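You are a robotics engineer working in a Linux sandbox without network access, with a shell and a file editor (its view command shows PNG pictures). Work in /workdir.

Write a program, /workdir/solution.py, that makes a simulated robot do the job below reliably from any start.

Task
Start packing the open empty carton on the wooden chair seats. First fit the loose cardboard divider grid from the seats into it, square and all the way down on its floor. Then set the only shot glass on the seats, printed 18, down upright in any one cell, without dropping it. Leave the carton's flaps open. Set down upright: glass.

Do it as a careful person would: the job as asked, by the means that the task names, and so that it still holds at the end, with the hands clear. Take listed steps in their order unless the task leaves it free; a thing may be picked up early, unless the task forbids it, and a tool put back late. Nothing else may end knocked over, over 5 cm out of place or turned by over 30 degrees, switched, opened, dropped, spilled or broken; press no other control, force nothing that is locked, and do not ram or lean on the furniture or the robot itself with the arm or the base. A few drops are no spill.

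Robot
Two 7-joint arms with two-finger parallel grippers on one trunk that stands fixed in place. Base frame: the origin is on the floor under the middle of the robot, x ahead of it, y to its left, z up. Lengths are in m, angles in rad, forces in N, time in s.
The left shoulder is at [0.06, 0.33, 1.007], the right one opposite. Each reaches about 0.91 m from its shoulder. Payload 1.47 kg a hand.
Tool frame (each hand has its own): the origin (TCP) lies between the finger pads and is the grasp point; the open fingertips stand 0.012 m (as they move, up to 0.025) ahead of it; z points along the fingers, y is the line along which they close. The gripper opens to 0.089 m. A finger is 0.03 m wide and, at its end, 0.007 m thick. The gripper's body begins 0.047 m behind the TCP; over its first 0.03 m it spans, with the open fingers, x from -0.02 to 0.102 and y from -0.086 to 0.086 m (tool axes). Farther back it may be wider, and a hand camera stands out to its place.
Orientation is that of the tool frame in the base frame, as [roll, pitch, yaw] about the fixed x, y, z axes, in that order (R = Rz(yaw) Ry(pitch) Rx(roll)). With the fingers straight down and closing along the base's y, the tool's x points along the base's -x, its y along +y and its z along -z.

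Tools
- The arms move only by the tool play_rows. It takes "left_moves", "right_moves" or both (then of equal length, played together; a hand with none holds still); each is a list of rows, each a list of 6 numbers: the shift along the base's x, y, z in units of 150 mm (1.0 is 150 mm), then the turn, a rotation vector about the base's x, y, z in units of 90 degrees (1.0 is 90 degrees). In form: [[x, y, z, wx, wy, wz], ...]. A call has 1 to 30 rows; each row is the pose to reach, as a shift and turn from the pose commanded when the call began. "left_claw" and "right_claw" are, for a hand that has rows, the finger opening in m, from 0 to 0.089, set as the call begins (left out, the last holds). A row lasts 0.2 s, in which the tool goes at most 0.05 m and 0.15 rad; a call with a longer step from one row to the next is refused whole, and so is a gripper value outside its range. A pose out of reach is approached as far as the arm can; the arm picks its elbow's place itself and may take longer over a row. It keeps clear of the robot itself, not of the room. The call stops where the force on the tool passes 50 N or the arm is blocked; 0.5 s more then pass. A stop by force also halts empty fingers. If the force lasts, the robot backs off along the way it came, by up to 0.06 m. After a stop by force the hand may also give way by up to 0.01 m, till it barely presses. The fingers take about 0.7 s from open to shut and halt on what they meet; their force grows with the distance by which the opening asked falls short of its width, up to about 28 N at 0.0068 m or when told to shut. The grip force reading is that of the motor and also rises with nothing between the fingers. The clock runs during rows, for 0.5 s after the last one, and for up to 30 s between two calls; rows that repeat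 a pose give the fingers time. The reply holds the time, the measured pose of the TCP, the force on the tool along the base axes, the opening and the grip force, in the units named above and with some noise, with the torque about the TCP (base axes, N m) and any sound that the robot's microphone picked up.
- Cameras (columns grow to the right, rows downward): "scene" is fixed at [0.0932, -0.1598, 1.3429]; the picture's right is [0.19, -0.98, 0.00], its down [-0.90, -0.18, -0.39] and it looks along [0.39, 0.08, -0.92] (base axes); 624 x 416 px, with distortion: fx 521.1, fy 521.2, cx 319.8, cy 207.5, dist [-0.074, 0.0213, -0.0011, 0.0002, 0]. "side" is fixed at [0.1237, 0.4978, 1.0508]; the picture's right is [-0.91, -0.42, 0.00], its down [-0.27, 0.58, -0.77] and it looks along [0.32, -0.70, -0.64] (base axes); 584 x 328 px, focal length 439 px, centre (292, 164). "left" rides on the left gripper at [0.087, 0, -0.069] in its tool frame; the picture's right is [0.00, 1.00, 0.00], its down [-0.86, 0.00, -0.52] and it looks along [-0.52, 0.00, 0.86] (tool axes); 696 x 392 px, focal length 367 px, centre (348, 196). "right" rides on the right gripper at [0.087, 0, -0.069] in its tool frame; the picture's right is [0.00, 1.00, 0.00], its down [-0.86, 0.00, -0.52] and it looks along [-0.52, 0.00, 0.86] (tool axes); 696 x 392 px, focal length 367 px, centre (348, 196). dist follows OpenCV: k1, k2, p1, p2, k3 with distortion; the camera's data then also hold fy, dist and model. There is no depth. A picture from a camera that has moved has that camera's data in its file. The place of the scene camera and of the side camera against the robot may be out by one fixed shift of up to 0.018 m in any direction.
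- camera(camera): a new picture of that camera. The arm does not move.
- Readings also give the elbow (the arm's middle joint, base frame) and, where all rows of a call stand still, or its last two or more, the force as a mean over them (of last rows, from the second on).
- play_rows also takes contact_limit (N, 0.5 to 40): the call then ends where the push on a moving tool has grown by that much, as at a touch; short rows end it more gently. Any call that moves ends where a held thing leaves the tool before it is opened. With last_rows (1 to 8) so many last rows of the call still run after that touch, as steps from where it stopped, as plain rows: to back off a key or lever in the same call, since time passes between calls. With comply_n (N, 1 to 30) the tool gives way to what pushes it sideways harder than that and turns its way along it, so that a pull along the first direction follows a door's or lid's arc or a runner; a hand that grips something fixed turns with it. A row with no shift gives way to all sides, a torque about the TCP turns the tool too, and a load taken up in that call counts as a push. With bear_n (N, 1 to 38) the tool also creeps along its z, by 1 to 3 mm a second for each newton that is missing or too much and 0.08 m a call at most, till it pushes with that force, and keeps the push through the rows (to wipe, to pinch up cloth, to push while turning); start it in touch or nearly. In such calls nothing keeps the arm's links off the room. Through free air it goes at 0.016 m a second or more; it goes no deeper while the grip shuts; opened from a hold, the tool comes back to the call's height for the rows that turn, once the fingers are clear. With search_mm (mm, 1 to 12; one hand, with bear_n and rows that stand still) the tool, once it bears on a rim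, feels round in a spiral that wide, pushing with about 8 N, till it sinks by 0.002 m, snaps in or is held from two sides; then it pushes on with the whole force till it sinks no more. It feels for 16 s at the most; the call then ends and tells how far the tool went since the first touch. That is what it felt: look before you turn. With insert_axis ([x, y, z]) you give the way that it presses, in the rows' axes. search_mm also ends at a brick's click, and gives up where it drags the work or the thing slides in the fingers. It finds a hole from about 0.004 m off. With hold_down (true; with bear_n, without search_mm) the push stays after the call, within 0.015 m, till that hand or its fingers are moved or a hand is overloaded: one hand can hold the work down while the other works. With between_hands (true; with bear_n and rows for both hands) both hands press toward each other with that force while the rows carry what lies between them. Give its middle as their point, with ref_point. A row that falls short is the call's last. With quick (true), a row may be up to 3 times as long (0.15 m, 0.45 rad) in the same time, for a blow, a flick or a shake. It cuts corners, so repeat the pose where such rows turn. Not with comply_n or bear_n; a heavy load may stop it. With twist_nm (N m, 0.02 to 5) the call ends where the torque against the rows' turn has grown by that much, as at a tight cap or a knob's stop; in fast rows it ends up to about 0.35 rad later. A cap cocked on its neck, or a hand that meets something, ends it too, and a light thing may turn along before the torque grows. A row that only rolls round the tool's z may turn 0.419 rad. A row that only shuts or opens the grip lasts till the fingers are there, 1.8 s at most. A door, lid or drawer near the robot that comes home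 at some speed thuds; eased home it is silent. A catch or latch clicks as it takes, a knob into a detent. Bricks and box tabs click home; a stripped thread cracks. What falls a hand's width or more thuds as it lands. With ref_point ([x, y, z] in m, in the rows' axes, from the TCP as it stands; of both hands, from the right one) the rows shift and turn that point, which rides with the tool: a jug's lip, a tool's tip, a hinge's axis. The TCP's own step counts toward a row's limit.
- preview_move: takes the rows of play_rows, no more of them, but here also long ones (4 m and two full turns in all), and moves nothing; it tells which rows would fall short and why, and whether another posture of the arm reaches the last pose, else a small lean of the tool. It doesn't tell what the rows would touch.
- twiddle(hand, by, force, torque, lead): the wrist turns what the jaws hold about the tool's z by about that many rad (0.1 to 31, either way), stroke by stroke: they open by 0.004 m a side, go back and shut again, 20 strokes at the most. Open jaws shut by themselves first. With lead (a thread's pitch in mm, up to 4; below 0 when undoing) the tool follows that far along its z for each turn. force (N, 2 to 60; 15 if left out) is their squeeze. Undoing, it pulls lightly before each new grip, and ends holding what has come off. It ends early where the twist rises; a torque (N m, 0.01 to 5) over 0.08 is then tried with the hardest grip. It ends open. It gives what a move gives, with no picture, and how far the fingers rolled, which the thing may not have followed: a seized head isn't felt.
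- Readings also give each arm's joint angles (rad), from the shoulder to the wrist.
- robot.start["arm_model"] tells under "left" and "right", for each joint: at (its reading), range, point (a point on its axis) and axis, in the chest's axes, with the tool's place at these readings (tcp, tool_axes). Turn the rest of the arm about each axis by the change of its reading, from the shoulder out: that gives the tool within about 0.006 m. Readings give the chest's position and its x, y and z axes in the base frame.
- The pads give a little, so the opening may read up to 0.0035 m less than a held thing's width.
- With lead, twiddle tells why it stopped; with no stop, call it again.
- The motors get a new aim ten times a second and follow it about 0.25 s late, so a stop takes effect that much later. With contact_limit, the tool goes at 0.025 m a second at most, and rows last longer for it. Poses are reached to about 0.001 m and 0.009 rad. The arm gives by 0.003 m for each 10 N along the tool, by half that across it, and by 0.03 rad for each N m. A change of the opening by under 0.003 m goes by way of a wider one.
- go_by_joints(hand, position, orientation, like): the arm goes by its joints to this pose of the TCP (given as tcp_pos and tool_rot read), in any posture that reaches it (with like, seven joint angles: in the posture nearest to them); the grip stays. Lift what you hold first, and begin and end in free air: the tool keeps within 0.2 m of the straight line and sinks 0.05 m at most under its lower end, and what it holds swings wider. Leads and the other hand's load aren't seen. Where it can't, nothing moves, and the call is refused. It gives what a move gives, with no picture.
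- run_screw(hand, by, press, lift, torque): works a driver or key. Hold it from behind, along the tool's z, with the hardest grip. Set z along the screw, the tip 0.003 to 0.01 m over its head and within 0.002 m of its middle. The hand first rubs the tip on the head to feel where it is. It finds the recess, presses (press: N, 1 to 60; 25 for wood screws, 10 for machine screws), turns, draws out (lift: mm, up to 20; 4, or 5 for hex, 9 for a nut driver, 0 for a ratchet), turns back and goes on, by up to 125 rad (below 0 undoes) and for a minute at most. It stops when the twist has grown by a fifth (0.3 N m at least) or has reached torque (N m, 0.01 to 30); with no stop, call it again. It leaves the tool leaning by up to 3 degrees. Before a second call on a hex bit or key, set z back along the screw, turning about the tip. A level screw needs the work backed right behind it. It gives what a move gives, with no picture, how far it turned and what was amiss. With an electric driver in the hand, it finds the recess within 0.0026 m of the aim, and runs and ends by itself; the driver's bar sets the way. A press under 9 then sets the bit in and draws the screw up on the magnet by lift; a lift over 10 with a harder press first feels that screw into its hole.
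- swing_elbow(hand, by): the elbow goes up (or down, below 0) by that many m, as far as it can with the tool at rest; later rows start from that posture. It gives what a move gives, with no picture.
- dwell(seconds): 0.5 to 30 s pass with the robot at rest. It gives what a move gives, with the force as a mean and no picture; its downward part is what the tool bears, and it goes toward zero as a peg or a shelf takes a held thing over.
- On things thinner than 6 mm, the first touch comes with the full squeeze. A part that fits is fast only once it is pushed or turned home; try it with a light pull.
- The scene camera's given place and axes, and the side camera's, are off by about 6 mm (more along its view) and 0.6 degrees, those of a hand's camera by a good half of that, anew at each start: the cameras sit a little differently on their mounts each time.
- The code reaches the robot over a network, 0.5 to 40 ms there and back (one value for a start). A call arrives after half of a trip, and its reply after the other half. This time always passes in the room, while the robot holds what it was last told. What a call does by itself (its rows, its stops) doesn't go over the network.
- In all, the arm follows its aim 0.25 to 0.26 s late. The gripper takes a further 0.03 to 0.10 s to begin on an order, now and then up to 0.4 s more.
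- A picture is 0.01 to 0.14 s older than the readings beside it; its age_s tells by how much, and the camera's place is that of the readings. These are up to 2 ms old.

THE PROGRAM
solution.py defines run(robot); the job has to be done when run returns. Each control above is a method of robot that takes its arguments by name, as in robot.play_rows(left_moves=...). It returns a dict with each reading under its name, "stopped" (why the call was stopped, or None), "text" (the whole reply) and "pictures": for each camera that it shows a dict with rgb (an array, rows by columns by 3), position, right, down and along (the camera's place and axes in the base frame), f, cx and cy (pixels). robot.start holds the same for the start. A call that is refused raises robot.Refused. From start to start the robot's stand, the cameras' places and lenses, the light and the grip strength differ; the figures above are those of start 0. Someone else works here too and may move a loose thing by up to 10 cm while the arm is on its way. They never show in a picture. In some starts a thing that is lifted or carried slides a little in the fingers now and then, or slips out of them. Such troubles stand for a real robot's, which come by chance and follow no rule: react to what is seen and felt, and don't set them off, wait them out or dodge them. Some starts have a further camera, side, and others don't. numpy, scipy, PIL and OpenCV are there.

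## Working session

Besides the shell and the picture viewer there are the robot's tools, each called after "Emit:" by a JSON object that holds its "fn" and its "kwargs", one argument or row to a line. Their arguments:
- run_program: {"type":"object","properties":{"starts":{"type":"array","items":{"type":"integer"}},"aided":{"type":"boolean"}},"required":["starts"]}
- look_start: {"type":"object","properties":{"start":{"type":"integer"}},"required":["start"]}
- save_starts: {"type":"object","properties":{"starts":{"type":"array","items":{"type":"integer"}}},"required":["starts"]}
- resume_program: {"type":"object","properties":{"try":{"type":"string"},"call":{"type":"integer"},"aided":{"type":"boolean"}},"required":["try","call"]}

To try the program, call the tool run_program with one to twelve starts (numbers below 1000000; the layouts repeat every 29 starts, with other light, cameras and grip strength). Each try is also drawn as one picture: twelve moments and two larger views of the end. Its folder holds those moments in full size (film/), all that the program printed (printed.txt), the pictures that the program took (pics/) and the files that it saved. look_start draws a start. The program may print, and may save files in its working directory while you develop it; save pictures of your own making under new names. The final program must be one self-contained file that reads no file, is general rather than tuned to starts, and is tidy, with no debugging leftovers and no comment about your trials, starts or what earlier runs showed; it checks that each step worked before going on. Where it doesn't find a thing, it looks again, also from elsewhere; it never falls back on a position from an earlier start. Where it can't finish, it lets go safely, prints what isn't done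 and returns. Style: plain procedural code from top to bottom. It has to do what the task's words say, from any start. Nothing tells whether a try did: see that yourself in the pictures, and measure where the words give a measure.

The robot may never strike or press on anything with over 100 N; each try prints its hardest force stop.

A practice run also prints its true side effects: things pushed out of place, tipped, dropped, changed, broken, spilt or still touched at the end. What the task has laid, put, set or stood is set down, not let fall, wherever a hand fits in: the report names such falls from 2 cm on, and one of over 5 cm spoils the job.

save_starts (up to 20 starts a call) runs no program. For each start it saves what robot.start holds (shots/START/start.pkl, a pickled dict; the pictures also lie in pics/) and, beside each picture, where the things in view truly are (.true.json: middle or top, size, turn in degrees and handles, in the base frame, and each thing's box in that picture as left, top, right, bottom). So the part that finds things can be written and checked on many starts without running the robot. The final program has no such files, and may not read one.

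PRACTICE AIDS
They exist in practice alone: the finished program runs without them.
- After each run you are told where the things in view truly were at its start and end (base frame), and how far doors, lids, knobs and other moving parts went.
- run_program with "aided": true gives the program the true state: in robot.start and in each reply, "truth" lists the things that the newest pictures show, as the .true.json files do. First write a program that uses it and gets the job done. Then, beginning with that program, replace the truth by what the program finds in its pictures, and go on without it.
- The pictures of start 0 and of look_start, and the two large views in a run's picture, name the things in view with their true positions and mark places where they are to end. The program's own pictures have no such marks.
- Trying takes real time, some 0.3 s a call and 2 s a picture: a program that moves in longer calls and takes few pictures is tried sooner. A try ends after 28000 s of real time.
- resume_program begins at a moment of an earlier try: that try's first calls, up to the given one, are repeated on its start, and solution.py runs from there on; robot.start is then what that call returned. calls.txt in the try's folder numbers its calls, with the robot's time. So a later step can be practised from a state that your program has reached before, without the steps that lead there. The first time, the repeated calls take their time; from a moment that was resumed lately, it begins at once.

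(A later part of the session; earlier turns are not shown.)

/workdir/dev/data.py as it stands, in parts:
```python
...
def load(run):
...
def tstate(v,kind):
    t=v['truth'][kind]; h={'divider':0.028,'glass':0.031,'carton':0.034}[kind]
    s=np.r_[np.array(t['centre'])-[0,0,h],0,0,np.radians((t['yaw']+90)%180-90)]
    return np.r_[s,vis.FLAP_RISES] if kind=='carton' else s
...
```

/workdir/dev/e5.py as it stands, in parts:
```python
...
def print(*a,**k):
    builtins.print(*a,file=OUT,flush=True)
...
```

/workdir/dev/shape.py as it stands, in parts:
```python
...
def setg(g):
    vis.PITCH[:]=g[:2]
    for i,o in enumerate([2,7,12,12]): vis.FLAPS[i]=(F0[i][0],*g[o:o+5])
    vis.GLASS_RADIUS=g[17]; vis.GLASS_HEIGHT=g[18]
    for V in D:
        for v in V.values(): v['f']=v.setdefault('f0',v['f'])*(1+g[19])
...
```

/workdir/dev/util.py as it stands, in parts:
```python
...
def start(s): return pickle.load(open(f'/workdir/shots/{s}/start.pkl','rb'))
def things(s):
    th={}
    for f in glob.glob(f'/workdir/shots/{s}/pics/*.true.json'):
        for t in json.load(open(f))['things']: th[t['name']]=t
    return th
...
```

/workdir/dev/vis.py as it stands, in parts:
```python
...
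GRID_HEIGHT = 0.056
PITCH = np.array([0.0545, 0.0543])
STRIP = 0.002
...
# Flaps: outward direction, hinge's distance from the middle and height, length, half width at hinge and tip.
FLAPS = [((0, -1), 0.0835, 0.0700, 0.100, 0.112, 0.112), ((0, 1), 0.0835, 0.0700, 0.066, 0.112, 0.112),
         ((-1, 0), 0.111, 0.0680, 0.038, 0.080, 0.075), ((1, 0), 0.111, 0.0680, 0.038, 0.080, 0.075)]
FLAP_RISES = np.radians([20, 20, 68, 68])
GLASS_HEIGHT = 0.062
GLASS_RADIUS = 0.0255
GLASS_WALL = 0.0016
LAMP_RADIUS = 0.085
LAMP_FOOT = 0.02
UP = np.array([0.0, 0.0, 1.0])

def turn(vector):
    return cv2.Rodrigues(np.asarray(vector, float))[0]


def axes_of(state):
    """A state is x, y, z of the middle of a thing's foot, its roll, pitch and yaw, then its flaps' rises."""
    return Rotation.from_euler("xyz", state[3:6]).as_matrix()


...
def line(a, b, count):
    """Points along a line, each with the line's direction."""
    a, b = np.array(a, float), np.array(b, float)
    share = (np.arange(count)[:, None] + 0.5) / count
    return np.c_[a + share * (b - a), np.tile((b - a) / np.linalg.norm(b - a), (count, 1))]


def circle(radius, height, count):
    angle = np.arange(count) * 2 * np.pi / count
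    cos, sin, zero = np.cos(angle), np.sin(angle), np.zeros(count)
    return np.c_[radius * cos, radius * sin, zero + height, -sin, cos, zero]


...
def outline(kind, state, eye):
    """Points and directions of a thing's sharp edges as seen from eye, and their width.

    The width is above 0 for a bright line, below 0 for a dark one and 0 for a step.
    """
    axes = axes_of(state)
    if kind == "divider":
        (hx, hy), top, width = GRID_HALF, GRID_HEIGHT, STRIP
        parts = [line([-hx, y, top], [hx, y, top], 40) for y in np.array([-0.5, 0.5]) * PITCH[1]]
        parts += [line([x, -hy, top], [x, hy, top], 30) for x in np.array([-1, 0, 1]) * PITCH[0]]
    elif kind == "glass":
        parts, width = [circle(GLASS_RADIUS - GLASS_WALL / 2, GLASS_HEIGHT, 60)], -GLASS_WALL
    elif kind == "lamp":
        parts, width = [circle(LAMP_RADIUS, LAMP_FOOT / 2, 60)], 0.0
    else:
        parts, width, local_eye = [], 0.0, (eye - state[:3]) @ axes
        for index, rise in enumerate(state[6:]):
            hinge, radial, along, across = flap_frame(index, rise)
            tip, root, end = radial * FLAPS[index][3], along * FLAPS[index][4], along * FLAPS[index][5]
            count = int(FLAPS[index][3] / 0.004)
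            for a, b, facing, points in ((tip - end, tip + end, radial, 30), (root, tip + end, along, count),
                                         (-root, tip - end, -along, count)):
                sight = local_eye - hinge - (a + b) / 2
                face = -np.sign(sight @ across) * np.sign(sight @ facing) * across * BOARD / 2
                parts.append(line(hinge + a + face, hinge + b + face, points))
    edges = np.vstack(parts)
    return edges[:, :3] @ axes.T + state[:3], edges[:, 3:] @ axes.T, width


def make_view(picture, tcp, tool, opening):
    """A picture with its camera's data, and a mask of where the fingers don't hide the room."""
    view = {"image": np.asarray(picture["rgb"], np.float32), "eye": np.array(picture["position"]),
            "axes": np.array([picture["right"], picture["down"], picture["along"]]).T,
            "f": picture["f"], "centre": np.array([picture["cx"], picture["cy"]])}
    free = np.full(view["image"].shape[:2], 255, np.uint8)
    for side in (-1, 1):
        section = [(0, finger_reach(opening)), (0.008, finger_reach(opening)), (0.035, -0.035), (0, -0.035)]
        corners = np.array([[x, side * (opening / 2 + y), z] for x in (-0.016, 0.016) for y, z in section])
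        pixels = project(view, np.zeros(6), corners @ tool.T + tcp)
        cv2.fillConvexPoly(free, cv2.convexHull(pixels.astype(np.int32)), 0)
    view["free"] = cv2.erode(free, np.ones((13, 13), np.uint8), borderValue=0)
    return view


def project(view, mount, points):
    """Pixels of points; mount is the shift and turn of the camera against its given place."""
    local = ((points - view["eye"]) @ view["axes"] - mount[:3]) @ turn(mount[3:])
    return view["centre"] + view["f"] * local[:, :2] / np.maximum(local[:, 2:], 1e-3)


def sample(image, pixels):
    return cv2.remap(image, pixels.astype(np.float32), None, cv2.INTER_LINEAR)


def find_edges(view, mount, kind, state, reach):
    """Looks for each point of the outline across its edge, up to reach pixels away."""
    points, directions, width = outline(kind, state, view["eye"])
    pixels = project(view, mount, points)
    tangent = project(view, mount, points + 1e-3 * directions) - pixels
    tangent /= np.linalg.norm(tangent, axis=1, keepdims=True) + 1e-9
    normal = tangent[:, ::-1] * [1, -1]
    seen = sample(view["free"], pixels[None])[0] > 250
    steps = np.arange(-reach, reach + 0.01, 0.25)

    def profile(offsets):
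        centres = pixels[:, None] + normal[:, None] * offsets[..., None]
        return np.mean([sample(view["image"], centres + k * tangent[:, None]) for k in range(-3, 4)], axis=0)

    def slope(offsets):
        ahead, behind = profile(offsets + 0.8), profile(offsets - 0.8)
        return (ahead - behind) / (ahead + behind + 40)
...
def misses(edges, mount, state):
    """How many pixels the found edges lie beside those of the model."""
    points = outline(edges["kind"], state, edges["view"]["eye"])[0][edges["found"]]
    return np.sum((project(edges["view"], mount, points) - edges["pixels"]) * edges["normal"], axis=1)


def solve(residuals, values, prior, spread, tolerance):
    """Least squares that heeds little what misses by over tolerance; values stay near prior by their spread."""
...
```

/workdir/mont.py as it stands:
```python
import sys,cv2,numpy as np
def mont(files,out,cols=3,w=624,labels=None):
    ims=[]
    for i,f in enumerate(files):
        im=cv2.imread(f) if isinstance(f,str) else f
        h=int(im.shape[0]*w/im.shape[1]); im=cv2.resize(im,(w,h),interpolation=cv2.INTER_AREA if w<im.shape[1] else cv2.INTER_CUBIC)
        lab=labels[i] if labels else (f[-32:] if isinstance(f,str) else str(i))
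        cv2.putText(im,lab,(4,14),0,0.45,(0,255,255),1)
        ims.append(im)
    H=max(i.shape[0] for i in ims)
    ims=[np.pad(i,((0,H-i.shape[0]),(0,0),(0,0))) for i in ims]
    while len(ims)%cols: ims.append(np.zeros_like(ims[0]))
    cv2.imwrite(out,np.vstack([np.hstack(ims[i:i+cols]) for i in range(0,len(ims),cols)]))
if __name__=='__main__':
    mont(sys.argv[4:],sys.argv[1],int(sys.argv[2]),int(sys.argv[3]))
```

```bash
cd /workdir/dev && python3 - <<'E'
import pickle,numpy as np
from collections import Counter
c=Counter()
for s in range(40):
    st=pickle.load(open(f'/workdir/shots/{s}/start.pkl','rb'))
    for cam in('left','right'):
        p=st['pictures'][cam]; c[(cam,tuple(k for k in p if k in('dist','fy','model')),p['rgb'].shape)]+=1
    if s<12: print(s,st['pictures']['right']['f'],st['pictures']['right']['cx'],st['pictures']['right']['cy'],st['right_tcp_pos'],st['left_tcp_pos'],np.round(st['right_tool_rot'],2))
print(c)
A=np.array([pickle.load(open(f'/workdir/shots/{s}/start.pkl','rb'))['right_tcp_pos'] for s in range(40)]);print(A.min(0),A.max(0))
A=np.array([pickle.load(open(f'/workdir/shots/{s}/start.pkl','rb'))['left_tcp_pos'] for s in range(40)]);print(A.min(0),A.max(0))
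print(np.round(st['arm_model']['right']['range'],2))
E
cat > t1.py <<'E'
exec(open('shape.py').read().split('x0=np.r_')[0])
x=pickle.load(open('/workdir/dev/shape.pkl','rb')); setg(x[:N])
for i,V in enumerate(D):
  m=x[N+6*i:N+6+6*i]
  for t in ['survey1','survey2','carton1','carton2','carton3','div2','div3','glass0','glass1']:
    its=[(k,s) for j,v,k,s,tt in items if j==i and tt==t]
    if not its: continue
    v=V[t];E=[find_edges(v,m,k,s,3) for k,s in its]
    f=lambda y:np.concatenate([misses(e,np.r_[m[:3],m[3:]+y],s) for e,(k,s) in zip(E,its)])
    y=solve(f,np.zeros(3),np.zeros(3),np.full(3,0.01),0.7)
    st=v['state'];R=Rotation.from_euler('xyz',st['right_tool_rot']).as_matrix()
    if i<3: print(i,t,np.round(np.median(np.abs(f(0*y))),2),np.round(np.median(np.abs(f(y))),2),np.round(y*1e3,1),'cam in tool',np.round((v['eye']-st['right_tcp_pos'])@R*1e3,1),np.round(Rotation.from_matrix(R.T@v['axes']).as_rotvec()*1e3,1))
E
python3 t1.py
```

```text
0 366.8 348.0 196.0 [0.441, -0.2855, 0.6722] [0.4944, 0.0685, 0.7289] [3.14 0.   3.14]
1 366.8 348.0 196.0 [0.4586, -0.3574, 0.6405] [0.5346, 0.0015, 0.712] [-3.14  0.   -3.14]
2 366.8 348.0 196.0 [0.4267, -0.2998, 0.7103] [0.5954, 0.1381, 0.6303] [3.14 0.   3.14]
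3 366.8 348.0 196.0 [0.3771, -0.2688, 0.7058] [0.5166, 0.0322, 0.7302] [ 3.14  0.   -3.14]
4 366.8 348.0 196.0 [0.4244, -0.4181, 0.7278] [0.6034, 0.0907, 0.6665] [-3.14  0.   -3.14]
5 366.8 348.0 196.0 [0.4579, -0.379, 0.7103] [0.6542, 0.1161, 0.7314] [ 3.14  0.   -3.14]
6 366.8 348.0 196.0 [0.3719, -0.2751, 0.6803] [0.4606, 0.0474, 0.6554] [3.14 0.   3.14]
7 366.8 348.0 196.0 [0.3575, -0.2936, 0.6323] [0.5827, 0.0865, 0.6591] [ 3.14  0.   -3.14]
8 366.8 348.0 196.0 [0.3921, -0.246, 0.7305] [0.5812, 0.0943, 0.706] [-3.14  0.   -3.14]
9 366.8 348.0 196.0 [0.3698, -0.2786, 0.6672] [0.5329, 0.0591, 0.6589] [3.14 0.   3.14]
10 366.8 348.0 196.0 [0.4416, -0.3467, 0.7358] [0.585, 0.092, 0.6426] [ 3.14  0.   -3.14]
11 366.8 348.0 196.0 [0.3903, -0.2486, 0.6671] [0.6374, 0.173, 0.7373] [ 3.14  0.   -3.14]
Counter({('left', (), (392, 696, 3)): 40, ('right', (), (392, 696, 3)): 40})
[ 0.3461 -0.459   0.629 ] [ 0.466  -0.238   0.7358]
[ 0.4547 -0.0119  0.6298] [0.6542 0.173  0.7373]
[[-3.05  3.05]
 [-2.02  2.06]
 [-3.05  3.05]
 [-0.05  3.16]
 [-3.05  3.05]
 [-1.66  3.11]
 [-3.05  3.05]]
0 survey1 0.25 0.23 [-0.3  0.8  1. ] cam in tool [ 86.7  -0.7 -68.2] [-426.2 -426.9 1528.9]
0 survey2 0.25 0.27 [-1.   0.5  0.5] cam in tool [ 86.7  -0.6 -67.9] [-424.9 -426.2 1527.8]
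0 carton1 0.5 0.16 [1.7 0.3 0.6] cam in tool [ 86.1  -0.7 -68.1] [-427.9 -426.6 1528.9]
0 carton2 0.5 0.25 [ 0.6 -1.6  1. ] cam in tool [ 85.9  -0.1 -68.6] [-426.5 -424.7 1528.1]
0 carton3 1.0 0.36 [-0.3 -2.9  0.8] cam in tool [ 86.    0.2 -68.2] [-426.2 -422.9 1528.8]
0 div2 0.25 0.13 [-0.1  0.3  0.7] cam in tool [ 86.   -0.4 -68.4] [-426.6 -424.8 1528.5]
0 div3 0.25 0.28 [0.2 1.1 0.9] cam in tool [ 85.8  -0.5 -68.1] [-426.3 -425.8 1528.5]
0 glass0 0.75 0.13 [ 1.4 -2.  -2.2] cam in tool [ 85.8  -0.1 -68.2] [-426.6 -426.1 1528.8]
0 glass1 0.25 0.11 [ 0.5  0.1 -0.8] cam in tool [ 86.2   0.1 -68.3] [-427.7 -425.3 1529. ]
1 survey1 0.25 0.2 [-0.3  0.8  0.8] cam in tool [ 86.5  -0.7 -68.7] [-425.5 -425.8 1530. ]
1 survey2 0.25 0.21 [-0.4  1.2  0.3] cam in tool [ 86.8  -0.6 -68.5] [-424.6 -426.9 1529.5]
1 carton1 0.5 0.24 [ 0.9 -0.7 -0.8] cam in tool [ 86.4  -0.3 -68.3] [-425.7 -428.  1528.9]
1 carton2 0.25 0.08 [ 0.8 -0.8 -0.4] cam in tool [ 85.8  -0.1 -68.5] [-425.2 -425.8 1529.6]
1 carton3 0.75 0.31 [-0.3 -1.6 -0.1] cam in tool [ 86.    0.3 -68.4] [-425.5 -425.9 1530.4]
1 div2 0.25 0.09 [ 0.8 -0.1  0.1] cam in tool [ 86.   -0.  -68.4] [-425.8 -425.9 1529.6]
1 div3 0.25 0.16 [ 1.1 -0.2  0.1] cam in tool [ 85.9  -0.2 -68.2] [-426.2 -426.3 1529.4]
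2 survey1 0.25 0.21 [-0.1  0.1 -0.1] cam in tool [ 86.4   1.1 -68.1] [-424.8 -427.2 1528.6]
2 survey2 0.25 0.18 [ 0.3 -0.3  0.3] cam in tool [ 86.2   0.5 -68. ] [-424.5 -426.4 1528.8]
2 carton1 0.5 0.26 [ 1.  -1.1 -1.3] cam in tool [ 86.4   1.2 -68.1] [-424.8 -426.5 1528.9]
2 carton2 0.25 0.3 [-1.4  0.1 -0.6] cam in tool [ 87.    0.5 -68. ] [-426.4 -426.4 1529.4]
2 carton3 0.75 0.28 [-0.6  2.2 -0.4] cam in tool [ 87.2  -0.3 -68.1] [-426.  -425.6 1528.5]
2 div2 0.5 0.16 [-0.9  1.1 -0.5] cam in tool [ 87.1   0.4 -67.8] [-426.4 -425.9 1529.3]
2 div3 0.25 0.18 [-0.5 -0.5 -0.4] cam in tool [ 87.4   0.4 -67.9] [-427.4 -426.1 1528.9]
2 glass0 0.5 0.1 [-1.3  0.4 -0.2] cam in tool [ 87.2   0.2 -68. ] [-426.5 -427.  1527.8]
2 glass1 0.25 0.12 [ 0.1 -0.4  0.2] cam in tool [ 87.3   0.2 -68.1] [-427.1 -426.6 1527.3]
```

```bash
cd /workdir/dev && cat > t2.py <<'E'
exec(open('shape.py').read().split('x0=np.r_')[0])
x=pickle.load(open('/workdir/dev/shape.pkl','rb')); setg(x[:N])
for i,V in enumerate(D):
  m=x[N+6*i:N+6+6*i]
  its=[(v,k,s) for j,v,k,s,tt in items if j==i]
  E=[find_edges(v,m,k,s,3) for v,k,s in its]
  def tp(v): st=v['state']; return np.array(st['right_tcp_pos']),Rotation.from_euler('xyz',st['right_tool_rot']).as_matrix()
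  p,R=tp(V['survey1']); e0=(V['survey1']['eye']-p)@R; A0=R.T@V['survey1']['axes']
  for v,k,s in its: v.setdefault('eye0',v['eye']); v.setdefault('axes0',v['axes'])
  for mode in('cam','tool'):
   for wb in(0,1):
    def f(y):
        out=[]
        for e,(v,k,s) in zip(E,its):
            B=turn(y[9:12])
            if mode=='cam': v['eye']=v['eye0']+y[6:9]; v['axes']=B@v['axes0']
            else: p,R=tp(v); v['eye']=p+y[6:9]+B@R@e0; v['axes']=B@R@A0
            out.append(misses(e,y[:6],s))
        return np.concatenate(out)
    y0=np.r_[m,np.zeros(6)]
    y=solve(f,y0,0*y0,np.r_[[.004]*3,[.008]*3,np.array([.001]*3+[.003]*3)*wb],0.7)
    r=f(y); print(i,mode,wb,np.round(np.mean(np.minimum(np.abs(r),1)),3),np.round(y*1e3,1))
E
python3 t2.py
```

```text
0 cam 0 0.459 [ 1.3  0.4 -2.6 -4.4  4.4  0.6  0.   0.   0.   0.   0.   0. ]
0 cam 1 0.358 [ 1.6  1.1 -1.9 -3.   1.5  3.2  0.2  0.9  0.5 -0.3  0.7  2.3]
0 tool 0 0.358 [ 2.2  1.4 -2.3 -1.8  3.7  0.7  0.   0.   0.   0.   0.   0. ]
0 tool 1 0.342 [ 1.8  1.5 -2.3 -1.2  4.   2.3  0.4  0.   0.  -0.4  0.4  1.5]
1 cam 0 0.402 [-2.  -0.8  2.1  1.8  3.8 -0.7  0.   0.   0.   0.   0.   0. ]
1 cam 1 0.296 [-1.9 -0.7  2.9  2.6  2.   1.3  0.1  0.3  0.7  0.7  0.3  2.3]
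1 tool 0 0.331 [-1.5 -0.6  2.7  2.2  3.1 -0.9  0.   0.   0.   0.   0.   0. ]
1 tool 1 0.319 [-1.2 -0.9  3.   1.9  2.2  0.4 -0.2 -0.1  0.3 -0.  -0.5  1.6]
2 cam 0 0.34 [-0.8  2.   2.1  1.5  7.1  3.9  0.   0.   0.   0.   0.   0. ]
2 cam 1 0.315 [-0.8  1.1  2.6 -0.1  7.2  5.1 -0.1 -0.4  0.7  0.1  0.1  1.4]
2 tool 0 0.364 [-1.6  1.   1.9 -1.1  8.8  4.1  0.   0.   0.   0.   0.   0. ]
2 tool 1 0.339 [-2.   1.7  1.5  0.6  9.5  4.8  0.3  0.3 -0.5 -1.2  0.3  0.4]
3 cam 0 0.388 [ 1.1 -0.2  0.  -6.7  2.6 -4.6  0.   0.   0.   0.   0.   0. ]
3 cam 1 0.294 [ 2.  -0.9  0.3 -8.2  2.6 -6.6 -0.8 -0.4  0.4 -0.1 -0.6 -1.5]
3 tool 0 0.368 [ 1.5 -0.7 -0.3 -8.   3.  -5.9  0.   0.   0.   0.   0.   0. ]
3 tool 1 0.343 [ 1.6 -0.4 -0.7 -7.4  3.5 -7.1 -0.3  0.  -0.5 -0.7 -1.  -1.3]
4 cam 0 0.357 [-2.4 -0.4  7.3 -2.4  5.2  1.8  0.   0.   0.   0.   0.   0. ]
4 cam 1 0.306 [-1.7 -0.9  7.2 -4.1  5.1 -0.7 -0.6 -0.5  0.1  1.4 -0.3 -2.1]
4 tool 0 0.35 [-2.  -1.4  7.2 -5.2  5.4  0.9  0.   0.   0.   0.   0.   0. ]
4 tool 1 0.302 [-2.  -1.3  6.4 -5.6  5.6  0.2 -0.2 -0.4 -0.8  0.3 -0.8 -0.5]
5 cam 0 0.384 [ 0.2  0.5  1.5 -2.7 -1.3  4.7  0.   0.   0.   0.   0.   0. ]
5 cam 1 0.339 [-0.3 -0.3  2.3 -3.1 -0.3  7.2  0.1 -0.1  1.  -1.5 -0.2  2.2]
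5 tool 0 0.38 [-0.8 -0.7  1.6 -6.   0.5  3.8  0.   0.   0.   0.   0.   0. ]
5 tool 1 0.323 [-0.8 -0.1  1.7 -3.4 -1.4  8.8  0.3  0.4  0.1 -1.  -0.7  5.2]
```

```bash
cd /workdir
python3 - <<'E'
s=open('dev/vis.py').read()
s=s.replace("PITCH = np.array([0.0545, 0.0543])","PITCH = 0.055").replace("PITCH[1]","PITCH").replace("PITCH[0]","PITCH")
a=s.index("FLAPS = [");b=s.index("FLAP_RISES")
s=s[:a]+"""FLAPS = [((0, -1), 0.0835, 0.0712, 0.100, 0.1113, 0.1113), ((0, 1), 0.0835, 0.0714, 0.0653, 0.1113, 0.1113),
         ((-1, 0), 0.111, 0.0702, 0.038, 0.080, 0.0743), ((1, 0), 0.111, 0.0702, 0.038, 0.080, 0.0743)]
"""+s[b:]
s=s.replace("GLASS_RADIUS = 0.0255","GLASS_RADIUS = 0.0252")
s+='''

def standing(kind, x, y, z, yaw):
    return np.r_[x, y, z, 0, 0, yaw, FLAP_RISES if kind == "carton" else []]


def edge_maps(view, height, width):
    """The picture as laid on a level plane: votes for an edge of that width, for each of eight directions."""
    plane = np.array([[MESH / 4, 0, AREA[0, 0]], [0, MESH / 4, AREA[0, 1]], [0, 0, height]])
    lens = np.array([[view["f"], 0, view["centre"][0]], [0, view["f"], view["centre"][1]], [0, 0, 1]])
    mapping = lens @ view["axes"].T @ (plane - np.outer(view["eye"], UP))
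    size = tuple(4 * np.round((AREA[1] - AREA[0]) / MESH).astype(int))
    flat, free = (cv2.warpPerspective(image, mapping, size, flags=cv2.WARP_INVERSE_MAP | cv2.INTER_LINEAR)
                  for image in (np.log(view["image"] + 20), view["free"]))
    flat = cv2.GaussianBlur(flat.mean(axis=2) if width else flat[..., 2], (0, 0), 1.2)
    free = cv2.erode(free, np.ones((9, 9), np.uint8))[::4, ::4] > 250
    gx, gy, gxx, gxy, gyy = (cv2.Sobel(flat, -1, dx, dy) for dx, dy in ((1, 0), (0, 1), (2, 0), (1, 1), (0, 2)))
    maps = []
    for angle in np.arange(8) * np.pi / 8:
        cos, sin = np.float32([np.cos(angle), np.sin(angle)])
        if width:
            across = sin * sin * gxx - 2 * sin * cos * gxy + cos * cos * gyy
            response = (-np.sign(width) * across - np.abs(gxx + gyy - across)) / 0.1
        else:
            response = (np.abs(cos * gy - sin * gx) - 2 * np.abs(cos * gx + sin * gy)) / 0.4
        response = cv2.dilate(np.clip(response, 0, 1).astype(np.float32), np.ones((7, 7), np.uint8))[::4, ::4] * free
        maps.append(np.pad((response - cv2.blur(response, (11, 11)) - 0.05) * free, BORDER).astype(np.float32))
    return maps


def search(view, kind, heights):
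    """The likeliest states of a thing that stands at one of these heights."""
    maps, peaks = {}, []
    for height in heights:
        for yaw in np.radians(np.arange(*YAWS[kind])):
            points, directions, width = outline(kind, standing(kind, 0, 0, height, yaw), UP)
            votes = 0
            for point, direction in zip(points[::2], directions[::2]):
                level = round(point[2] / 0.005)
                if level not in maps:
                    maps[level] = edge_maps(view, level * 0.005, width)
                chart = maps[level][round(np.arctan2(direction[1], direction[0]) * 8 / np.pi) % 8]
                column, row = np.round(point[:2] / MESH).astype(int)
                votes += chart[BORDER + row:row - BORDER, BORDER + column:column - BORDER]
            for _ in range(4):
                row, column = np.unravel_index(votes.argmax(), votes.shape)
                peaks.append((votes[row, column], standing(kind, *AREA[0] + MESH * np.array([column, row]), height, yaw)))
                votes[max(row - 4, 0):row + 5, max(column - 4, 0):column + 5] = 0
    states = []
    for _, state in sorted(peaks, key=lambda peak: -peak[0]):
        if len(states) < 5 and all(np.linalg.norm(state[:3] - other[:3]) > 0.015 for other in states):
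            states.append(state)
    return states
'''
s=s.replace("UP = np.array","""AREA = np.array([[0.2, -0.6], [0.8, 0.48]])
MESH = 0.003
BORDER = 80
YAWS = {"carton": (-180, 180, 4), "divider": (-90, 90, 3), "glass": (1,), "lamp": (1,)}
UP = np.array""")
open('dev/vis.py','w').write(s)
E
cd dev && cat > t3.py <<'E'
from data import *
import time
for i in range(1,7):
    V=load(f'007_start{i}')
    for kind,tag,hs in[('carton','survey2',np.arange(0.34,0.5,0.02)),('divider','survey1',[0.382]),('divider','survey2',[0.382]),('glass','survey1',[0.382]),('lamp','survey1',[0.382])]:
        t=time.time();S=search(V[tag],kind,hs)
        tr=tstate(V[tag],kind)[[0,1,2,5]] if kind!='lamp' else V[tag]['truth'].get('ring light',{}).get('centre')
        print(i,kind,tag,round(time.time()-t,1),tr,*[s[[0,1,2,5]].round(3) for s in S[:2]])
E
python3 t3.py
```

```text
1 carton survey2 17.6 [0.5   0.02  0.382 0.   ] [0.497 0.015 0.38  0.   ] [0.488 0.012 0.4   0.   ]
1 divider survey1 0.8 [ 0.5   -0.24   0.382  0.   ] [ 0.494 -0.246  0.382  0.   ] [ 0.521 -0.213  0.382 -1.571]
1 divider survey2 0.9 [ 0.5   -0.24   0.382  0.   ] [ 0.494 -0.24   0.382  0.   ] [ 0.47  -0.267  0.382 -1.571]
1 glass survey1 0.4 [ 0.42  -0.42   0.382  0.   ] [ 0.419 -0.42   0.382  0.   ] [ 0.377 -0.12   0.382  0.   ]
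1 lamp survey1 0.3 [0.628, -0.409, 0.556] [ 0.632 -0.474  0.382  0.   ] [ 0.551 -0.225  0.382  0.   ]
2 carton survey2 15.4 [0.5   0.07  0.382 0.   ] [0.503 0.069 0.38  0.   ] [ 0.482  0.051  0.42  -3.142]
2 divider survey1 0.7 [ 0.5   -0.19   0.382  0.   ] [ 0.5   -0.189  0.382  0.   ] [ 0.527 -0.216  0.382 -1.571]
2 divider survey2 0.7 [ 0.5   -0.19   0.382  0.   ] [ 0.5   -0.192  0.382  0.   ] [ 0.446 -0.189  0.382  0.   ]
2 glass survey1 0.3 [ 0.42  -0.37   0.382  0.   ] [ 0.497 -0.564  0.382  0.   ] [ 0.422 -0.372  0.382  0.   ]
2 lamp survey1 0.2 [0.628, -0.359, 0.556] [ 0.644 -0.426  0.382  0.   ] [ 0.371 -0.402  0.382  0.   ]
3 carton survey2 18.7 [0.45  0.07  0.382 0.   ] [0.449 0.069 0.38  0.   ] [ 0.461  0.015  0.38  -1.606]
3 divider survey1 0.7 [ 0.45  -0.19   0.382  0.   ] [ 0.446 -0.192  0.382  0.   ] [ 0.473 -0.216  0.382 -1.571]
3 divider survey2 0.7 [ 0.45  -0.19   0.382  0.   ] [ 0.449 -0.192  0.382  0.   ] [ 0.392 -0.192  0.382  0.   ]
3 glass survey1 0.3 [ 0.37  -0.37   0.382  0.   ] [ 0.368 -0.372  0.382  0.   ] [ 0.389 -0.24   0.382  0.   ]
3 lamp survey1 0.2 [0.578, -0.358, 0.556] [ 0.59  -0.426  0.382  0.   ] [ 0.338 -0.15   0.382  0.   ]
4 carton survey2 12.6 [0.5   0.02  0.382 0.   ] [0.5   0.018 0.38  0.   ] [0.482 0.003 0.42  0.   ]
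4 divider survey1 0.5 [ 0.5   -0.24   0.382  0.   ] [ 0.494 -0.243  0.382  0.   ] [ 0.443 -0.24   0.382  0.   ]
4 divider survey2 0.5 [ 0.5   -0.24   0.382  0.   ] [ 0.494 -0.24   0.382  0.   ] [ 0.467 -0.267  0.382 -1.571]
4 glass survey1 0.2 [ 0.42  -0.42   0.382  0.   ] [ 0.416 -0.423  0.382  0.   ] [ 0.431 -0.288  0.382  0.   ]
4 lamp survey1 0.2 [0.628, -0.408, 0.556] [ 0.629 -0.474  0.382  0.   ] [0.497 0.084 0.382 0.   ]
5 carton survey2 12.2 [0.5   0.07  0.382 0.   ] [0.503 0.069 0.38  0.   ] [ 0.482  0.051  0.42  -3.142]
5 divider survey1 0.5 [ 0.5   -0.19   0.382  0.   ] [ 0.497 -0.189  0.382  0.   ] [ 0.524 -0.216  0.382 -1.571]
5 divider survey2 0.5 [ 0.5   -0.19   0.382  0.   ] [ 0.5   -0.192  0.382  0.   ] [ 0.443 -0.192  0.382  0.   ]
5 glass survey1 0.2 [ 0.42  -0.37   0.382  0.   ] [ 0.497 -0.567  0.382  0.   ] [ 0.419 -0.375  0.382  0.   ]
5 lamp survey1 0.2 [0.628, -0.358, 0.556] [ 0.644 -0.426  0.382  0.   ] [ 0.413 -0.297  0.382  0.   ]
6 carton survey2 13.9 [0.45  0.07  0.382 0.   ] [0.449 0.072 0.38  0.   ] [0.395 0.072 0.38  0.   ]
6 divider survey1 0.5 [ 0.45  -0.19   0.382  0.   ] [ 0.446 -0.192  0.382  0.   ] [ 0.473 -0.165  0.382 -1.571]
6 divider survey2 0.5 [ 0.45  -0.19   0.382  0.   ] [ 0.446 -0.186  0.382  0.   ] [ 0.5   -0.186  0.382  0.   ]
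6 glass survey1 0.2 [ 0.37  -0.37   0.382  0.   ] [ 0.368 -0.372  0.382  0.   ] [ 0.386 -0.237  0.382  0.   ]
6 lamp survey1 0.2 [0.578, -0.358, 0.556] [ 0.584 -0.414  0.382  0.   ] [ 0.416 -0.192  0.382  0.   ]
```

```bash
cd /workdir && cat >> dev/vis.py <<'E'


def agreement(view, mount, kind, state, slack=1.5):
    """How many points of the outline are in view, and the share of them that lies on an edge."""
    edges = find_edges(view, mount, kind, state, slack + 1.5)
    seen = edges["seen"].sum()
    return seen, np.sum(edges["found"] & (np.abs(edges["offset"]) <= slack)) / max(seen, 1)


def refine(view, mount, kind, state, spread):
    """Fits the state of a thing to its edges, beginning with those up to about 8 mm away."""
    prior = state
    reach = 0.008 * view["f"] / max(np.linalg.norm(state[:3] + 0.06 * UP - view["eye"]), 0.12)
    for reach in np.geomspace(reach, 2.5, 4):
        edges = find_edges(view, mount, kind, state, round(reach))
        state = solve(lambda values: misses(edges, mount, values), state, prior, spread, reach / 5)
    return state
E
cd dev && cat > t4.py <<'E'
from data import *
import time
MS=np.array([.004]*3+[.006]*3)
def calib(views,things,wb=0):
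    kinds=list(things)
    cuts=np.cumsum([9]+[len(things[k]) for k in kinds])
    x=np.concatenate([np.zeros(9)]+[things[k] for k in kinds]); x0=x.copy()
    sp=np.concatenate([MS,[0.002*wb]*3]+[{'carton':np.r_[.02,.02,.02,0,0,.05,[.1]*4],'divider':[.02,.02,0,0,0,.05],'glass':[.02,.02,0,0,0,0]}[k] for k in kinds])
    for v in views: v.setdefault('axes0',v['axes'])
    def unpack(x):
        p=np.split(x.copy(),cuts[:-1]); T=dict(zip(kinds,p[1:]))
        for s in T.values(): s[2]=T['carton'][2]
        for v in views: v['axes']=turn(x[6:9])@v['axes0']
        return p[0][:6],T
    for reach in(16,12,8,5,3,2):
        m,T=unpack(x); E=[find_edges(v,m,k,T[k],reach) for v in views for k in kinds]; E=[e for e in E if e['found'].sum()>20]
        def f(x):
            m,T=unpack(x); return np.concatenate([misses(e,m,T[e['kind']]) for e in E])
        x=solve(f,x,x0,sp,reach/5)
    return unpack(x)
TM=pickle.load(open('shape.pkl','rb'))[-36:].reshape(-1,6)
rng=np.random.default_rng(0)
for i in range(1,7):
  V=load(f'007_start{i}')
  for wb in(0,1):
    th={k:tstate(V['survey1' if k!='carton' else 'survey2'],k) for k in('carton','divider','glass')}
    tr={k:v.copy() for k,v in th.items()}
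    for s in th.values(): s[:2]+=rng.normal(0,.003,2); s[2]=0.388; s[5]+=0.02
    vs=[V[t] for t in['survey1','survey2','carton1','carton2','carton3','div2']]
    t=time.time(); m,T=calib(vs,th,wb)
    print(i,wb,round(time.time()-t,1),((m-TM[i-1])*1e3).round(1),*[((T[k]-tr[k])[[0,1,2,5]]*1e3).round(1) for k in T],np.degrees(T['carton'][6:]).round(1),[round(agreement(v,m,'carton',T['carton'])[1],2).item() for v in vs])
E
python3 t4.py
```

```text
1 0 5.5 [ 0.7 -0.3  3.   2.6 -2.6  0.9] [ 0.3 -0.5 -3.6 -0.5] [ 0.1 -0.7 -3.6 -0.1] [ 0.5 -0.8 -3.6 20. ] [19.5 19.7 67.2 67.9] [0.99, 1.0, 0.98, 1.0, 0.99, 1.0]
1 1 5.8 [ 0.8 -0.2  2.5  2.5 -3.   0.4] [ 0.3 -0.4 -2.9  0.8] [ 0.1 -0.5 -2.9  1.1] [ 0.6 -0.7 -2.9 20. ] [19.3 19.6 67.8 67.7] [0.97, 0.88, 0.98, 1.0, 0.96, 1.0]
2 0 5.6 [-0.  -0.   1.3  1.9 -0.6  0.4] [ 0.1 -0.3 -1.7 -0.9] [-0.1 -0.6 -1.7  0.4] [ 0.  -0.9 -1.7 20. ] [19.5 19.9 67.1 67.8] [0.91, 0.94, 0.98, 1.0, 1.0, 1.0]
2 1 5.6 [ 0.4 -0.2  1.6  1.9 -1.9  0.9] [ 0.4 -0.1 -1.9 -0.4] [ 0.2 -0.3 -1.9  0.5] [ 0.2 -0.6 -1.9 20. ] [19.4 19.7 67.9 67.8] [0.79, 0.84, 1.0, 1.0, 1.0, 1.0]
3 0 4.7 [ 0.4 -1.4  1.1 -1.5  0.   0.3] [ 0.3  0.5 -1.7 -1.2] [ 0.1  0.5 -1.7 -0.3] [ 0.2  0.6 -1.7 20. ] [19.4 19.9 67.5 67.4] [0.97, 0.98, 0.98, 1.0, 0.99, 1.0]
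3 1 4.6 [ 0.5 -1.4  1.1 -1.1 -1.4  1.6] [ 0.4  0.8 -1.7 -0.9] [ 0.3  0.8 -1.7 -0.2] [ 0.3  0.8 -1.7 20. ] [19.4 19.9 67.5 67.5] [0.97, 0.99, 0.98, 1.0, 0.99, 1.0]
4 0 3.9 [ 1.3 -1.8  1.8 -2.  -1.5 -1.5] [ 0.8  0.7 -2.7  1. ] [ 1.   0.5 -2.7  1.5] [ 1.1  0.1 -2.7 20. ] [19.5 19.9 67.3 67.7] [0.95, 0.99, 0.98, 1.0, 0.99, 1.0]
4 1 5.6 [ 1.4 -1.1  1.  -0.9 -1.9 -0.9] [ 1.3  0.7 -1.7  0.5] [ 1.4  0.5 -1.7  1. ] [ 1.5  0.1 -1.7 20. ] [19.5 19.8 67.4 68. ] [0.88, 1.0, 0.98, 1.0, 0.99, 1.0]
5 0 3.8 [ 0.9 -0.  -1.  -0.7 -1.8 -0.8] [ 0.5  0.2  0.2 -0. ] [ 0.5 -0.1  0.2  0.8] [ 0.6 -0.5  0.2 20. ] [19.6 20.  67.3 67.4] [0.91, 0.91, 0.96, 1.0, 0.99, 1.0]
5 1 5.0 [ 1.   0.2 -1.2 -0.  -1.9 -0.8] [ 0.7  0.3  0.5 -0.6] [ 0.7 -0.1  0.5  0.6] [ 0.8 -0.4  0.5 20. ] [19.6 20.  67.  67.6] [0.85, 0.95, 0.96, 1.0, 1.0, 1.0]
6 0 4.7 [ 0.  -0.9  0.  -1.1  0.3  0.6] [ 0.   0.5 -0.5 -1.9] [-0.3  0.5 -0.5 -0.2] [-0.3  0.6 -0.5 20. ] [19.5 19.8 67.5 67.6] [0.97, 0.96, 0.99, 1.0, 0.98, 1.0]
6 1 4.3 [ 0.  -0.7 -0.  -0.4  0.4  0.9] [ 0.3  0.4 -0.3 -2.3] [-0.1  0.3 -0.3 -0.5] [-0.2  0.4 -0.3 20. ] [19.5 19.7 67.4 67.5] [0.97, 0.96, 0.99, 1.0, 0.99, 1.0]
```

```bash
cd /workdir/dev && cat > t5.py <<'E'
from data import *
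TM=pickle.load(open('shape.pkl','rb'))[-36:].reshape(-1,6)
ims=[]
for i,tag in[(3,'carton1'),(5,'carton3')]:
    v=load(f'007_start{i}')[tag];st=v['state'];m=TM[i-1]
    R=Rotation.from_euler('xyz',st['right_tool_rot']).as_matrix();p=np.array(st['right_tcp_pos']);w=st['right_width']
    k=4;im=cv2.resize((255*(np.clip(v['image'][:,:,::-1],0,255)/255)**0.6).astype(np.uint8),None,fx=k,fy=k,interpolation=cv2.INTER_CUBIC)
    for s in(-1,1):
        for x,y,z in[(a,b,c) for a in(-.015,0,.015) for b in(0,.007) for c in(0.012,-0.01,-0.03)]:
            q=project(v,m,(R@[x,s*(w/2+y),z]+p)[None])[0]
            cv2.circle(im,tuple(int(t) for t in (q+.5)*k-.5),3,{-.015:(255,0,0),0:(0,255,0),.015:(0,0,255)}[x],-1)
    ims+=[im[250*k:,60*k:240*k],im[250*k:,456*k:636*k]]
mont(ims,'/workdir/v/a.png',2,720)
E
python3 t5.py
```

```text
(no output)
```

View /workdir/v/a.png

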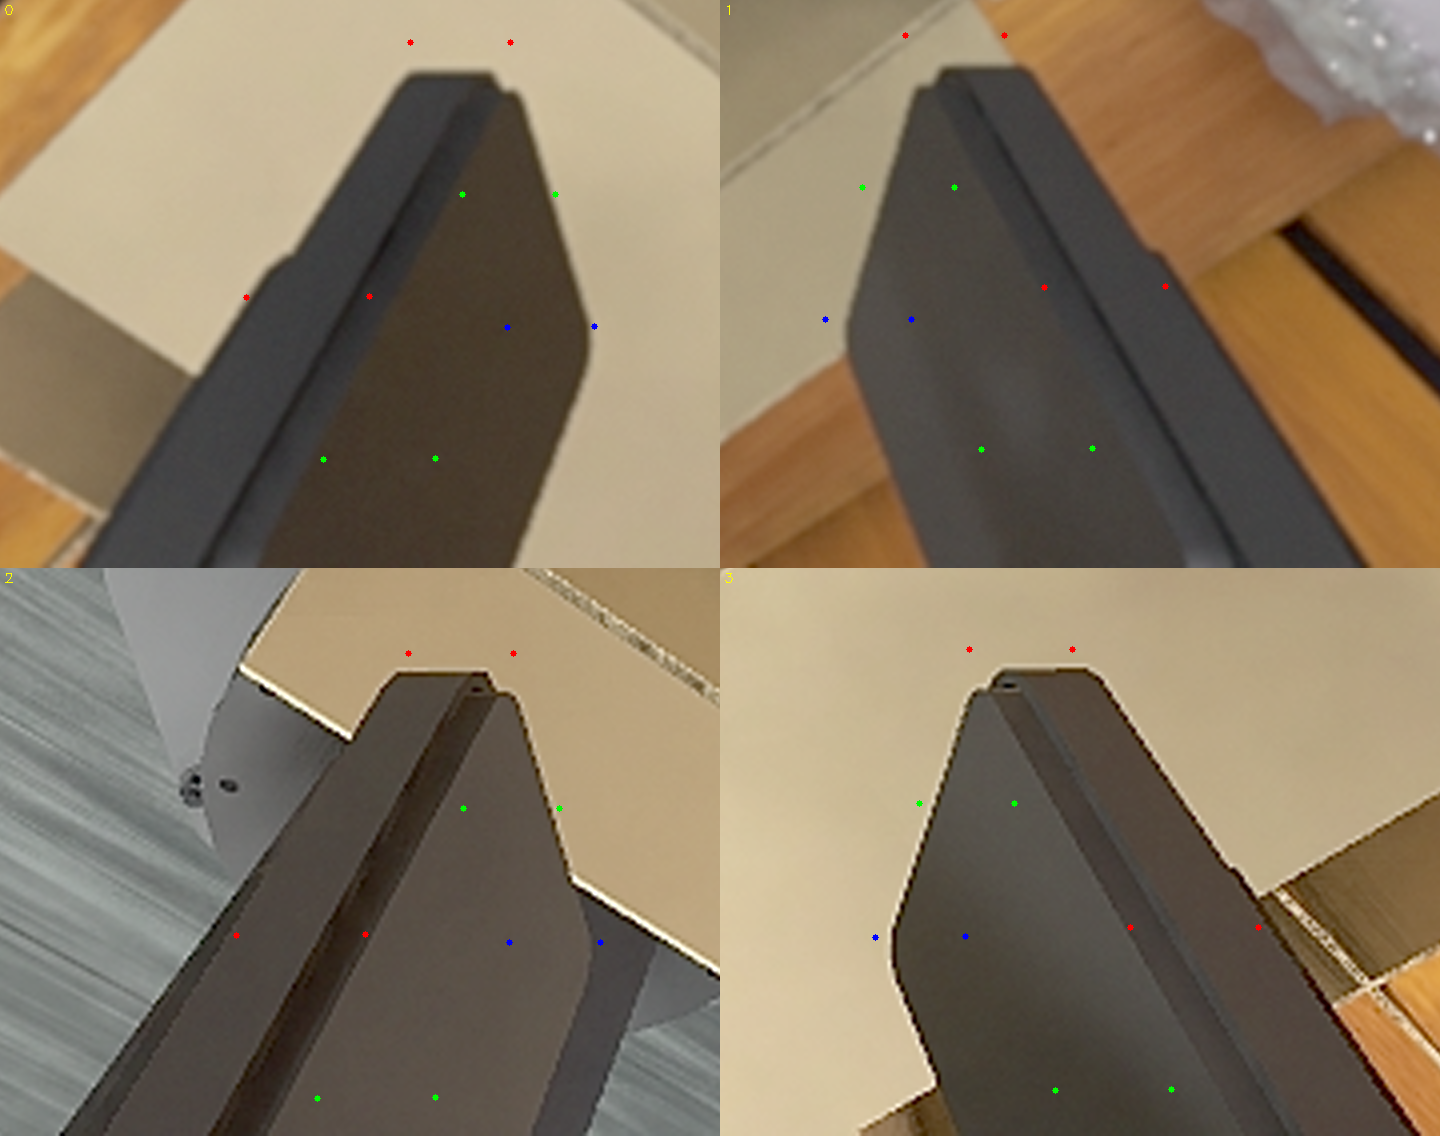

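```bash
cd /workdir && python3 - <<'E'
s=open('dev/vis.py').read()
s=s.replace('''    elif kind == "lamp":
''','''    elif kind == "fingers":
        (x, z), y, width = FINGER_END, FINGER_GAP / 2, 0.0
        parts = [line([-0.010, side * y, z], [0.008, side * y, z], 12) for side in (-1, 1)]
        parts += [line([x, side * (y + 0.003), z], [x, side * (y + 0.006), z], 8) for side in (-1, 1)]
    elif kind == "lamp":
''')
s=s.replace("LAMP_RADIUS =","FINGER_END = np.array([0.013, 0.011])\nFINGER_GAP = 0.089\nLAMP_RADIUS =")
s=s.replace('''    seen = sample(view["free"], pixels[None])[0] > 250
''','''    seen = (sample(view["free"], pixels[None])[0] > 250) | (kind == "fingers")
''')
s=s.replace('''"centre": np.array([picture["cx"], picture["cy"]])}''','''"centre": np.array([picture["cx"], picture["cy"]]),
            "hand": np.r_[tcp, Rotation.from_matrix(tool).as_euler("xyz")]}''')
open('dev/vis.py','w').write(s)
E
cd dev && cat > t6.py <<'E'
from data import *
TM=pickle.load(open('shape.pkl','rb'))[-36:].reshape(-1,6)
G=[]
for i in range(1,7):
    V=load(f'007_start{i}');m=TM[i-1];g=np.array([0.013,0.011,0.089]);g0=g.copy()
    def setg(g): vis.FINGER_END[:]=g[:2]; vis.FINGER_GAP=g[2]
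    for reach in(8,4,2):
        setg(g);E=[find_edges(V[t],m,'fingers',V[t]['hand'],reach) for t in['survey1','survey2','carton1','carton2','carton3']]
        def f(g): setg(g); return np.concatenate([misses(e,m,e['view']['hand']) for e in E])
        g=solve(f,g,g0,np.array([.003,0,.003]),reach/5)
    print(i,g*1e3,np.median(np.abs(f(g))),V['survey1']['state']['right_width']);G.append(g)
print(np.mean(G,0))
E
python3 t6.py
```

```text
1 [14.6342 11.     90.0441] 0.7488466714608917 0.0889
2 [14.5864 11.     89.2625] 0.6809796612474163 0.089
3 [13.0385 11.     89.5312] 0.3381580444370264 0.0887
4 [13.5784 11.     89.5489] 0.7621056156467946 0.0886
5 [13.519  11.     89.2873] 0.37785702404474386 0.0889
6 [13.3642 11.     88.9365] 0.41477530350564856 0.0885
[0.0138 0.011  0.0894]
```

```bash
cd /workdir/dev && sed -i 's/FINGER_END = np.array(\[0.013, 0.011\])/FINGER_END = np.array([0.0138, 0.011])/; s/^FINGER_GAP = 0.089/FINGER_GAP = 0.0894/' vis.py && cat > t4.py <<'E'
from data import *
import time
MS=np.array([.004]*3+[.006]*3)
def calib(views,things):
    kinds=list(things)
    cuts=np.cumsum([6]+[len(things[k]) for k in kinds])
    x=np.concatenate([np.zeros(6)]+[things[k] for k in kinds]); x0=x.copy()
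    sp=np.concatenate([MS]+[{'carton':np.r_[.02,.02,.02,0,0,.05,[.1]*4],'divider':[.02,.02,0,0,0,.05],'glass':[.02,.02,0,0,0,0]}[k] for k in kinds])
    def unpack(x):
        p=np.split(x.copy(),cuts[:-1]); T=dict(zip(kinds,p[1:]))
        for s in T.values(): s[2]=T['carton'][2]
        return p[0][:6],T
    for n,reach in enumerate((16,12,8,8,5,3,2)):
        m,T=unpack(x); E=[find_edges(v,m,k,T[k],reach) for v in views for k in kinds]; E=[e for e in E if e['found'].sum()>20]
        F=[find_edges(v,m,'fingers',v['hand'],reach+3) for v in views if n>2]
        def f(x):
            m,T=unpack(x); return np.concatenate([misses(e,m,T[e['kind']]) for e in E]+[0.4*misses(e,m,e['view']['hand']) for e in F])
        x=solve(f,x,x0,sp,reach/5)
    return unpack(x)
TM=pickle.load(open('shape.pkl','rb'))[-36:].reshape(-1,6)
rng=np.random.default_rng(0)
for i in range(1,7):
  V=load(f'007_start{i}')
  for mode in(0,1):
    th={k:tstate(V['survey1' if k!='carton' else 'survey2'],k) for k in('carton','divider','glass')}
    tr={k:v.copy() for k,v in th.items()}
    for s in th.values(): s[:2]+=rng.normal(0,.003,2); s[2]=0.388; s[5]+=0.02
    vs=[V[t] for t in['survey1','survey2','carton1','carton2','carton3']]
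    if mode:
        R=axes_of(vs[0]['hand']); e0=(vs[0]['eye']-vs[0]['hand'][:3])@R; A0=R.T@vs[0]['axes']
        for v in vs: R=axes_of(v['hand']); v['eye']=v['hand'][:3]+R@e0; v['axes']=R@A0
    t=time.time(); m,T=calib(vs,th)
    print(i,mode,round(time.time()-t,1),((m-TM[i-1])*1e3).round(1),*[((T[k]-tr[k])[[0,1,2,5]]*1e3).round(1) for k in T],[round(agreement(v,m,'carton',T['carton'])[1],2).item() for v in vs])
E
python3 t4.py; for i in 1 3 4 5 6; do python3 - <<E
import pickle,numpy as np
L={r['tag']:r for r in pickle.load(open('/workdir/runs/007_start$i/log.pkl','rb'))}
r=L['gripped'];t=[x for x in r['reading']['truth'] if x['name']=='divider'][0]
r2=L['down'];t2=[x for x in r2['reading']['truth'] if x['name']=='divider'][0]
print($i,r['state']['right_tcp_pos'],t['centre'],r2['state']['right_tcp_pos'],t2['centre'])
E
done
```

```text
1 0 4.9 [ 0.8  0.6 -0.   1.1 -3.6 -0.4] [ 0.2 -0.8  0.1  0.6] [-0.  -1.   0.1  0.7] [ 0.4 -1.1  0.1 20. ] [0.75, 0.86, 0.99, 1.0, 0.99]
1 1 4.0 [ 0.9  1.5  0.3  5.4 -1.3  0.8] [-0.2  0.  -0.6 -0.6] [-0.7 -0.1 -0.6  0.9] [-0.3 -0.  -0.6 20. ] [0.99, 0.95, 0.97, 1.0, 0.99]
2 0 4.2 [ 0.4  0.6 -0.1  1.7 -1.9  0.4] [ 0.2 -0.5 -0.1 -1.1] [-0.3 -0.8 -0.1  0.8] [-0.2 -1.  -0.1 20. ] [0.82, 0.89, 0.99, 1.0, 1.0]
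2 1 3.9 [ 0.8  1.1  0.5  3.9 -1.6 -0.1] [ 0.2  0.2 -0.7 -0.7] [-0.3 -0.2 -0.7  0.4] [-0.1 -0.5 -0.7 20. ] [0.98, 0.92, 0.8, 1.0, 1.0]
3 0 5.1 [-0.  -0.7 -0.3 -1.2  0.9  0.5] [ 0.2  0.5 -0.2 -1.5] [-0.1  0.5 -0.2 -0.2] [-0.   0.5 -0.2 20. ] [0.97, 0.98, 0.96, 1.0, 0.99]
3 1 3.6 [-0.5 -0.6 -0.1  0.6  0.2  0.5] [-0.3  0.  -0.4 -1.3] [-0.5 -0.2 -0.4  0.2] [-0.5 -0.2 -0.4 20. ] [0.96, 0.99, 0.97, 1.0, 0.99]
4 0 3.6 [ 0.4 -0.3 -0.4  0.   0.4 -1. ] [ 0.6  0.6 -0.5  0.4] [ 0.2  0.3 -0.5  1.6] [ 0.6  0.  -0.5 20. ] [1.0, 0.99, 0.96, 1.0, 1.0]
4 1 4.9 [ 0.3 -0.1 -0.3  0.6  1.2 -3.2] [ 0.1  0.4 -0.8  1.9] [ 0.3  0.4 -0.8  3.8] [ 1.3 -0.1 -0.8 20. ] [1.0, 0.98, 0.96, 1.0, 1.0]
5 0 5.2 [-0.  -0.2 -0.2  0.2  0.7 -1.6] [ 0.4  0.4 -0.9  1.1] [ 0.6 -0.  -0.9  1.5] [ 0.8 -0.5 -0.9 20. ] [0.95, 0.88, 0.94, 1.0, 0.99]
5 1 5.7 [ 0.1 -0.5 -0.3 -0.2  0.9 -2.8] [-0.1  0.5 -0.9  1.4] [ 0.3  0.2 -0.9  3.3] [ 0.8 -0.3 -0.9 20. ] [0.91, 0.9, 0.74, 1.0, 0.99]
6 0 6.1 [-0.4 -0.2 -0.2  1.4  1.4  0.9] [-0.   0.5 -0.4 -2.2] [-0.7  0.5 -0.4  0.1] [-0.6  0.6 -0.4 20. ] [0.98, 0.97, 0.96, 1.0, 0.99]
6 1 5.6 [-0.8 -0.4  0.1  0.9  0.8 -0.1] [-0.3 -0.1 -0.5 -1.9] [-0.8 -0.2 -0.5  0.7] [-0.4 -0.2 -0.5 20. ] [0.96, 0.97, 1.0, 1.0, 0.99]
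1 [0.4999, -0.2405, 0.4416] [0.5, -0.239, 0.411] [0.5028, 0.0215, 0.4437] [0.503, 0.024, 0.413]
3 [0.4503, -0.19, 0.4424] [0.45, -0.19, 0.41] [0.4546, 0.0726, 0.4452] [0.455, 0.072, 0.413]
4 [0.5, -0.2408, 0.4407] [0.5, -0.241, 0.41] [0.503, 0.0226, 0.4437] [0.503, 0.022, 0.413]
5 [0.5001, -0.19, 0.4404] [0.5, -0.19, 0.41] [0.5047, 0.0736, 0.4435] [0.505, 0.074, 0.413]
6 [0.5364, -0.2258, 0.4405] [0.536, -0.227, 0.41] [0.4534, 0.0739, 0.4434] [0.453, 0.073, 0.413]
```

```bash
cd /workdir/dev && cat > t7.py <<'E'
from data import *
import util
TM=pickle.load(open('shape.pkl','rb'))[-36:].reshape(-1,6)
ims=[]
for i,tag in[(3,'survey1'),(1,'survey1'),(3,'glass0'),(6,'div2')]:
    v=load(f'007_start{i}')[tag];m=TM[i-1];d=np.array(load(f'007_start{i}')['survey1']['truth']['divider']['centre'])-[0.45,-0.19,0.41]
    k=2;im=cv2.resize((255*(np.clip(v['image'][:,:,::-1],0,255)/255)**0.5).astype(np.uint8),None,fx=k,fy=k,interpolation=cv2.INTER_CUBIC)
    for P,c in[(circle(0.085,0.382,60)[:,:3]+[0.578,-0.4135,0],(0,255,0)),(circle(0.085,0.395,60)[:,:3]+[0.578,-0.4135,0],(255,0,0)),(line([.629,-.414,.4],[.629,-.414,.72],33)[:,:3],(0,0,255))]:
        for q in project(v,m,P+d):
            if abs(q).max()<3000: cv2.circle(im,tuple(int(t) for t in (q+.5)*k-.5),2,c,-1)
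    ims.append(im)
mont(ims,'/workdir/v/a.png',2,900)
E
python3 t7.py
```

```text
(no output)
```

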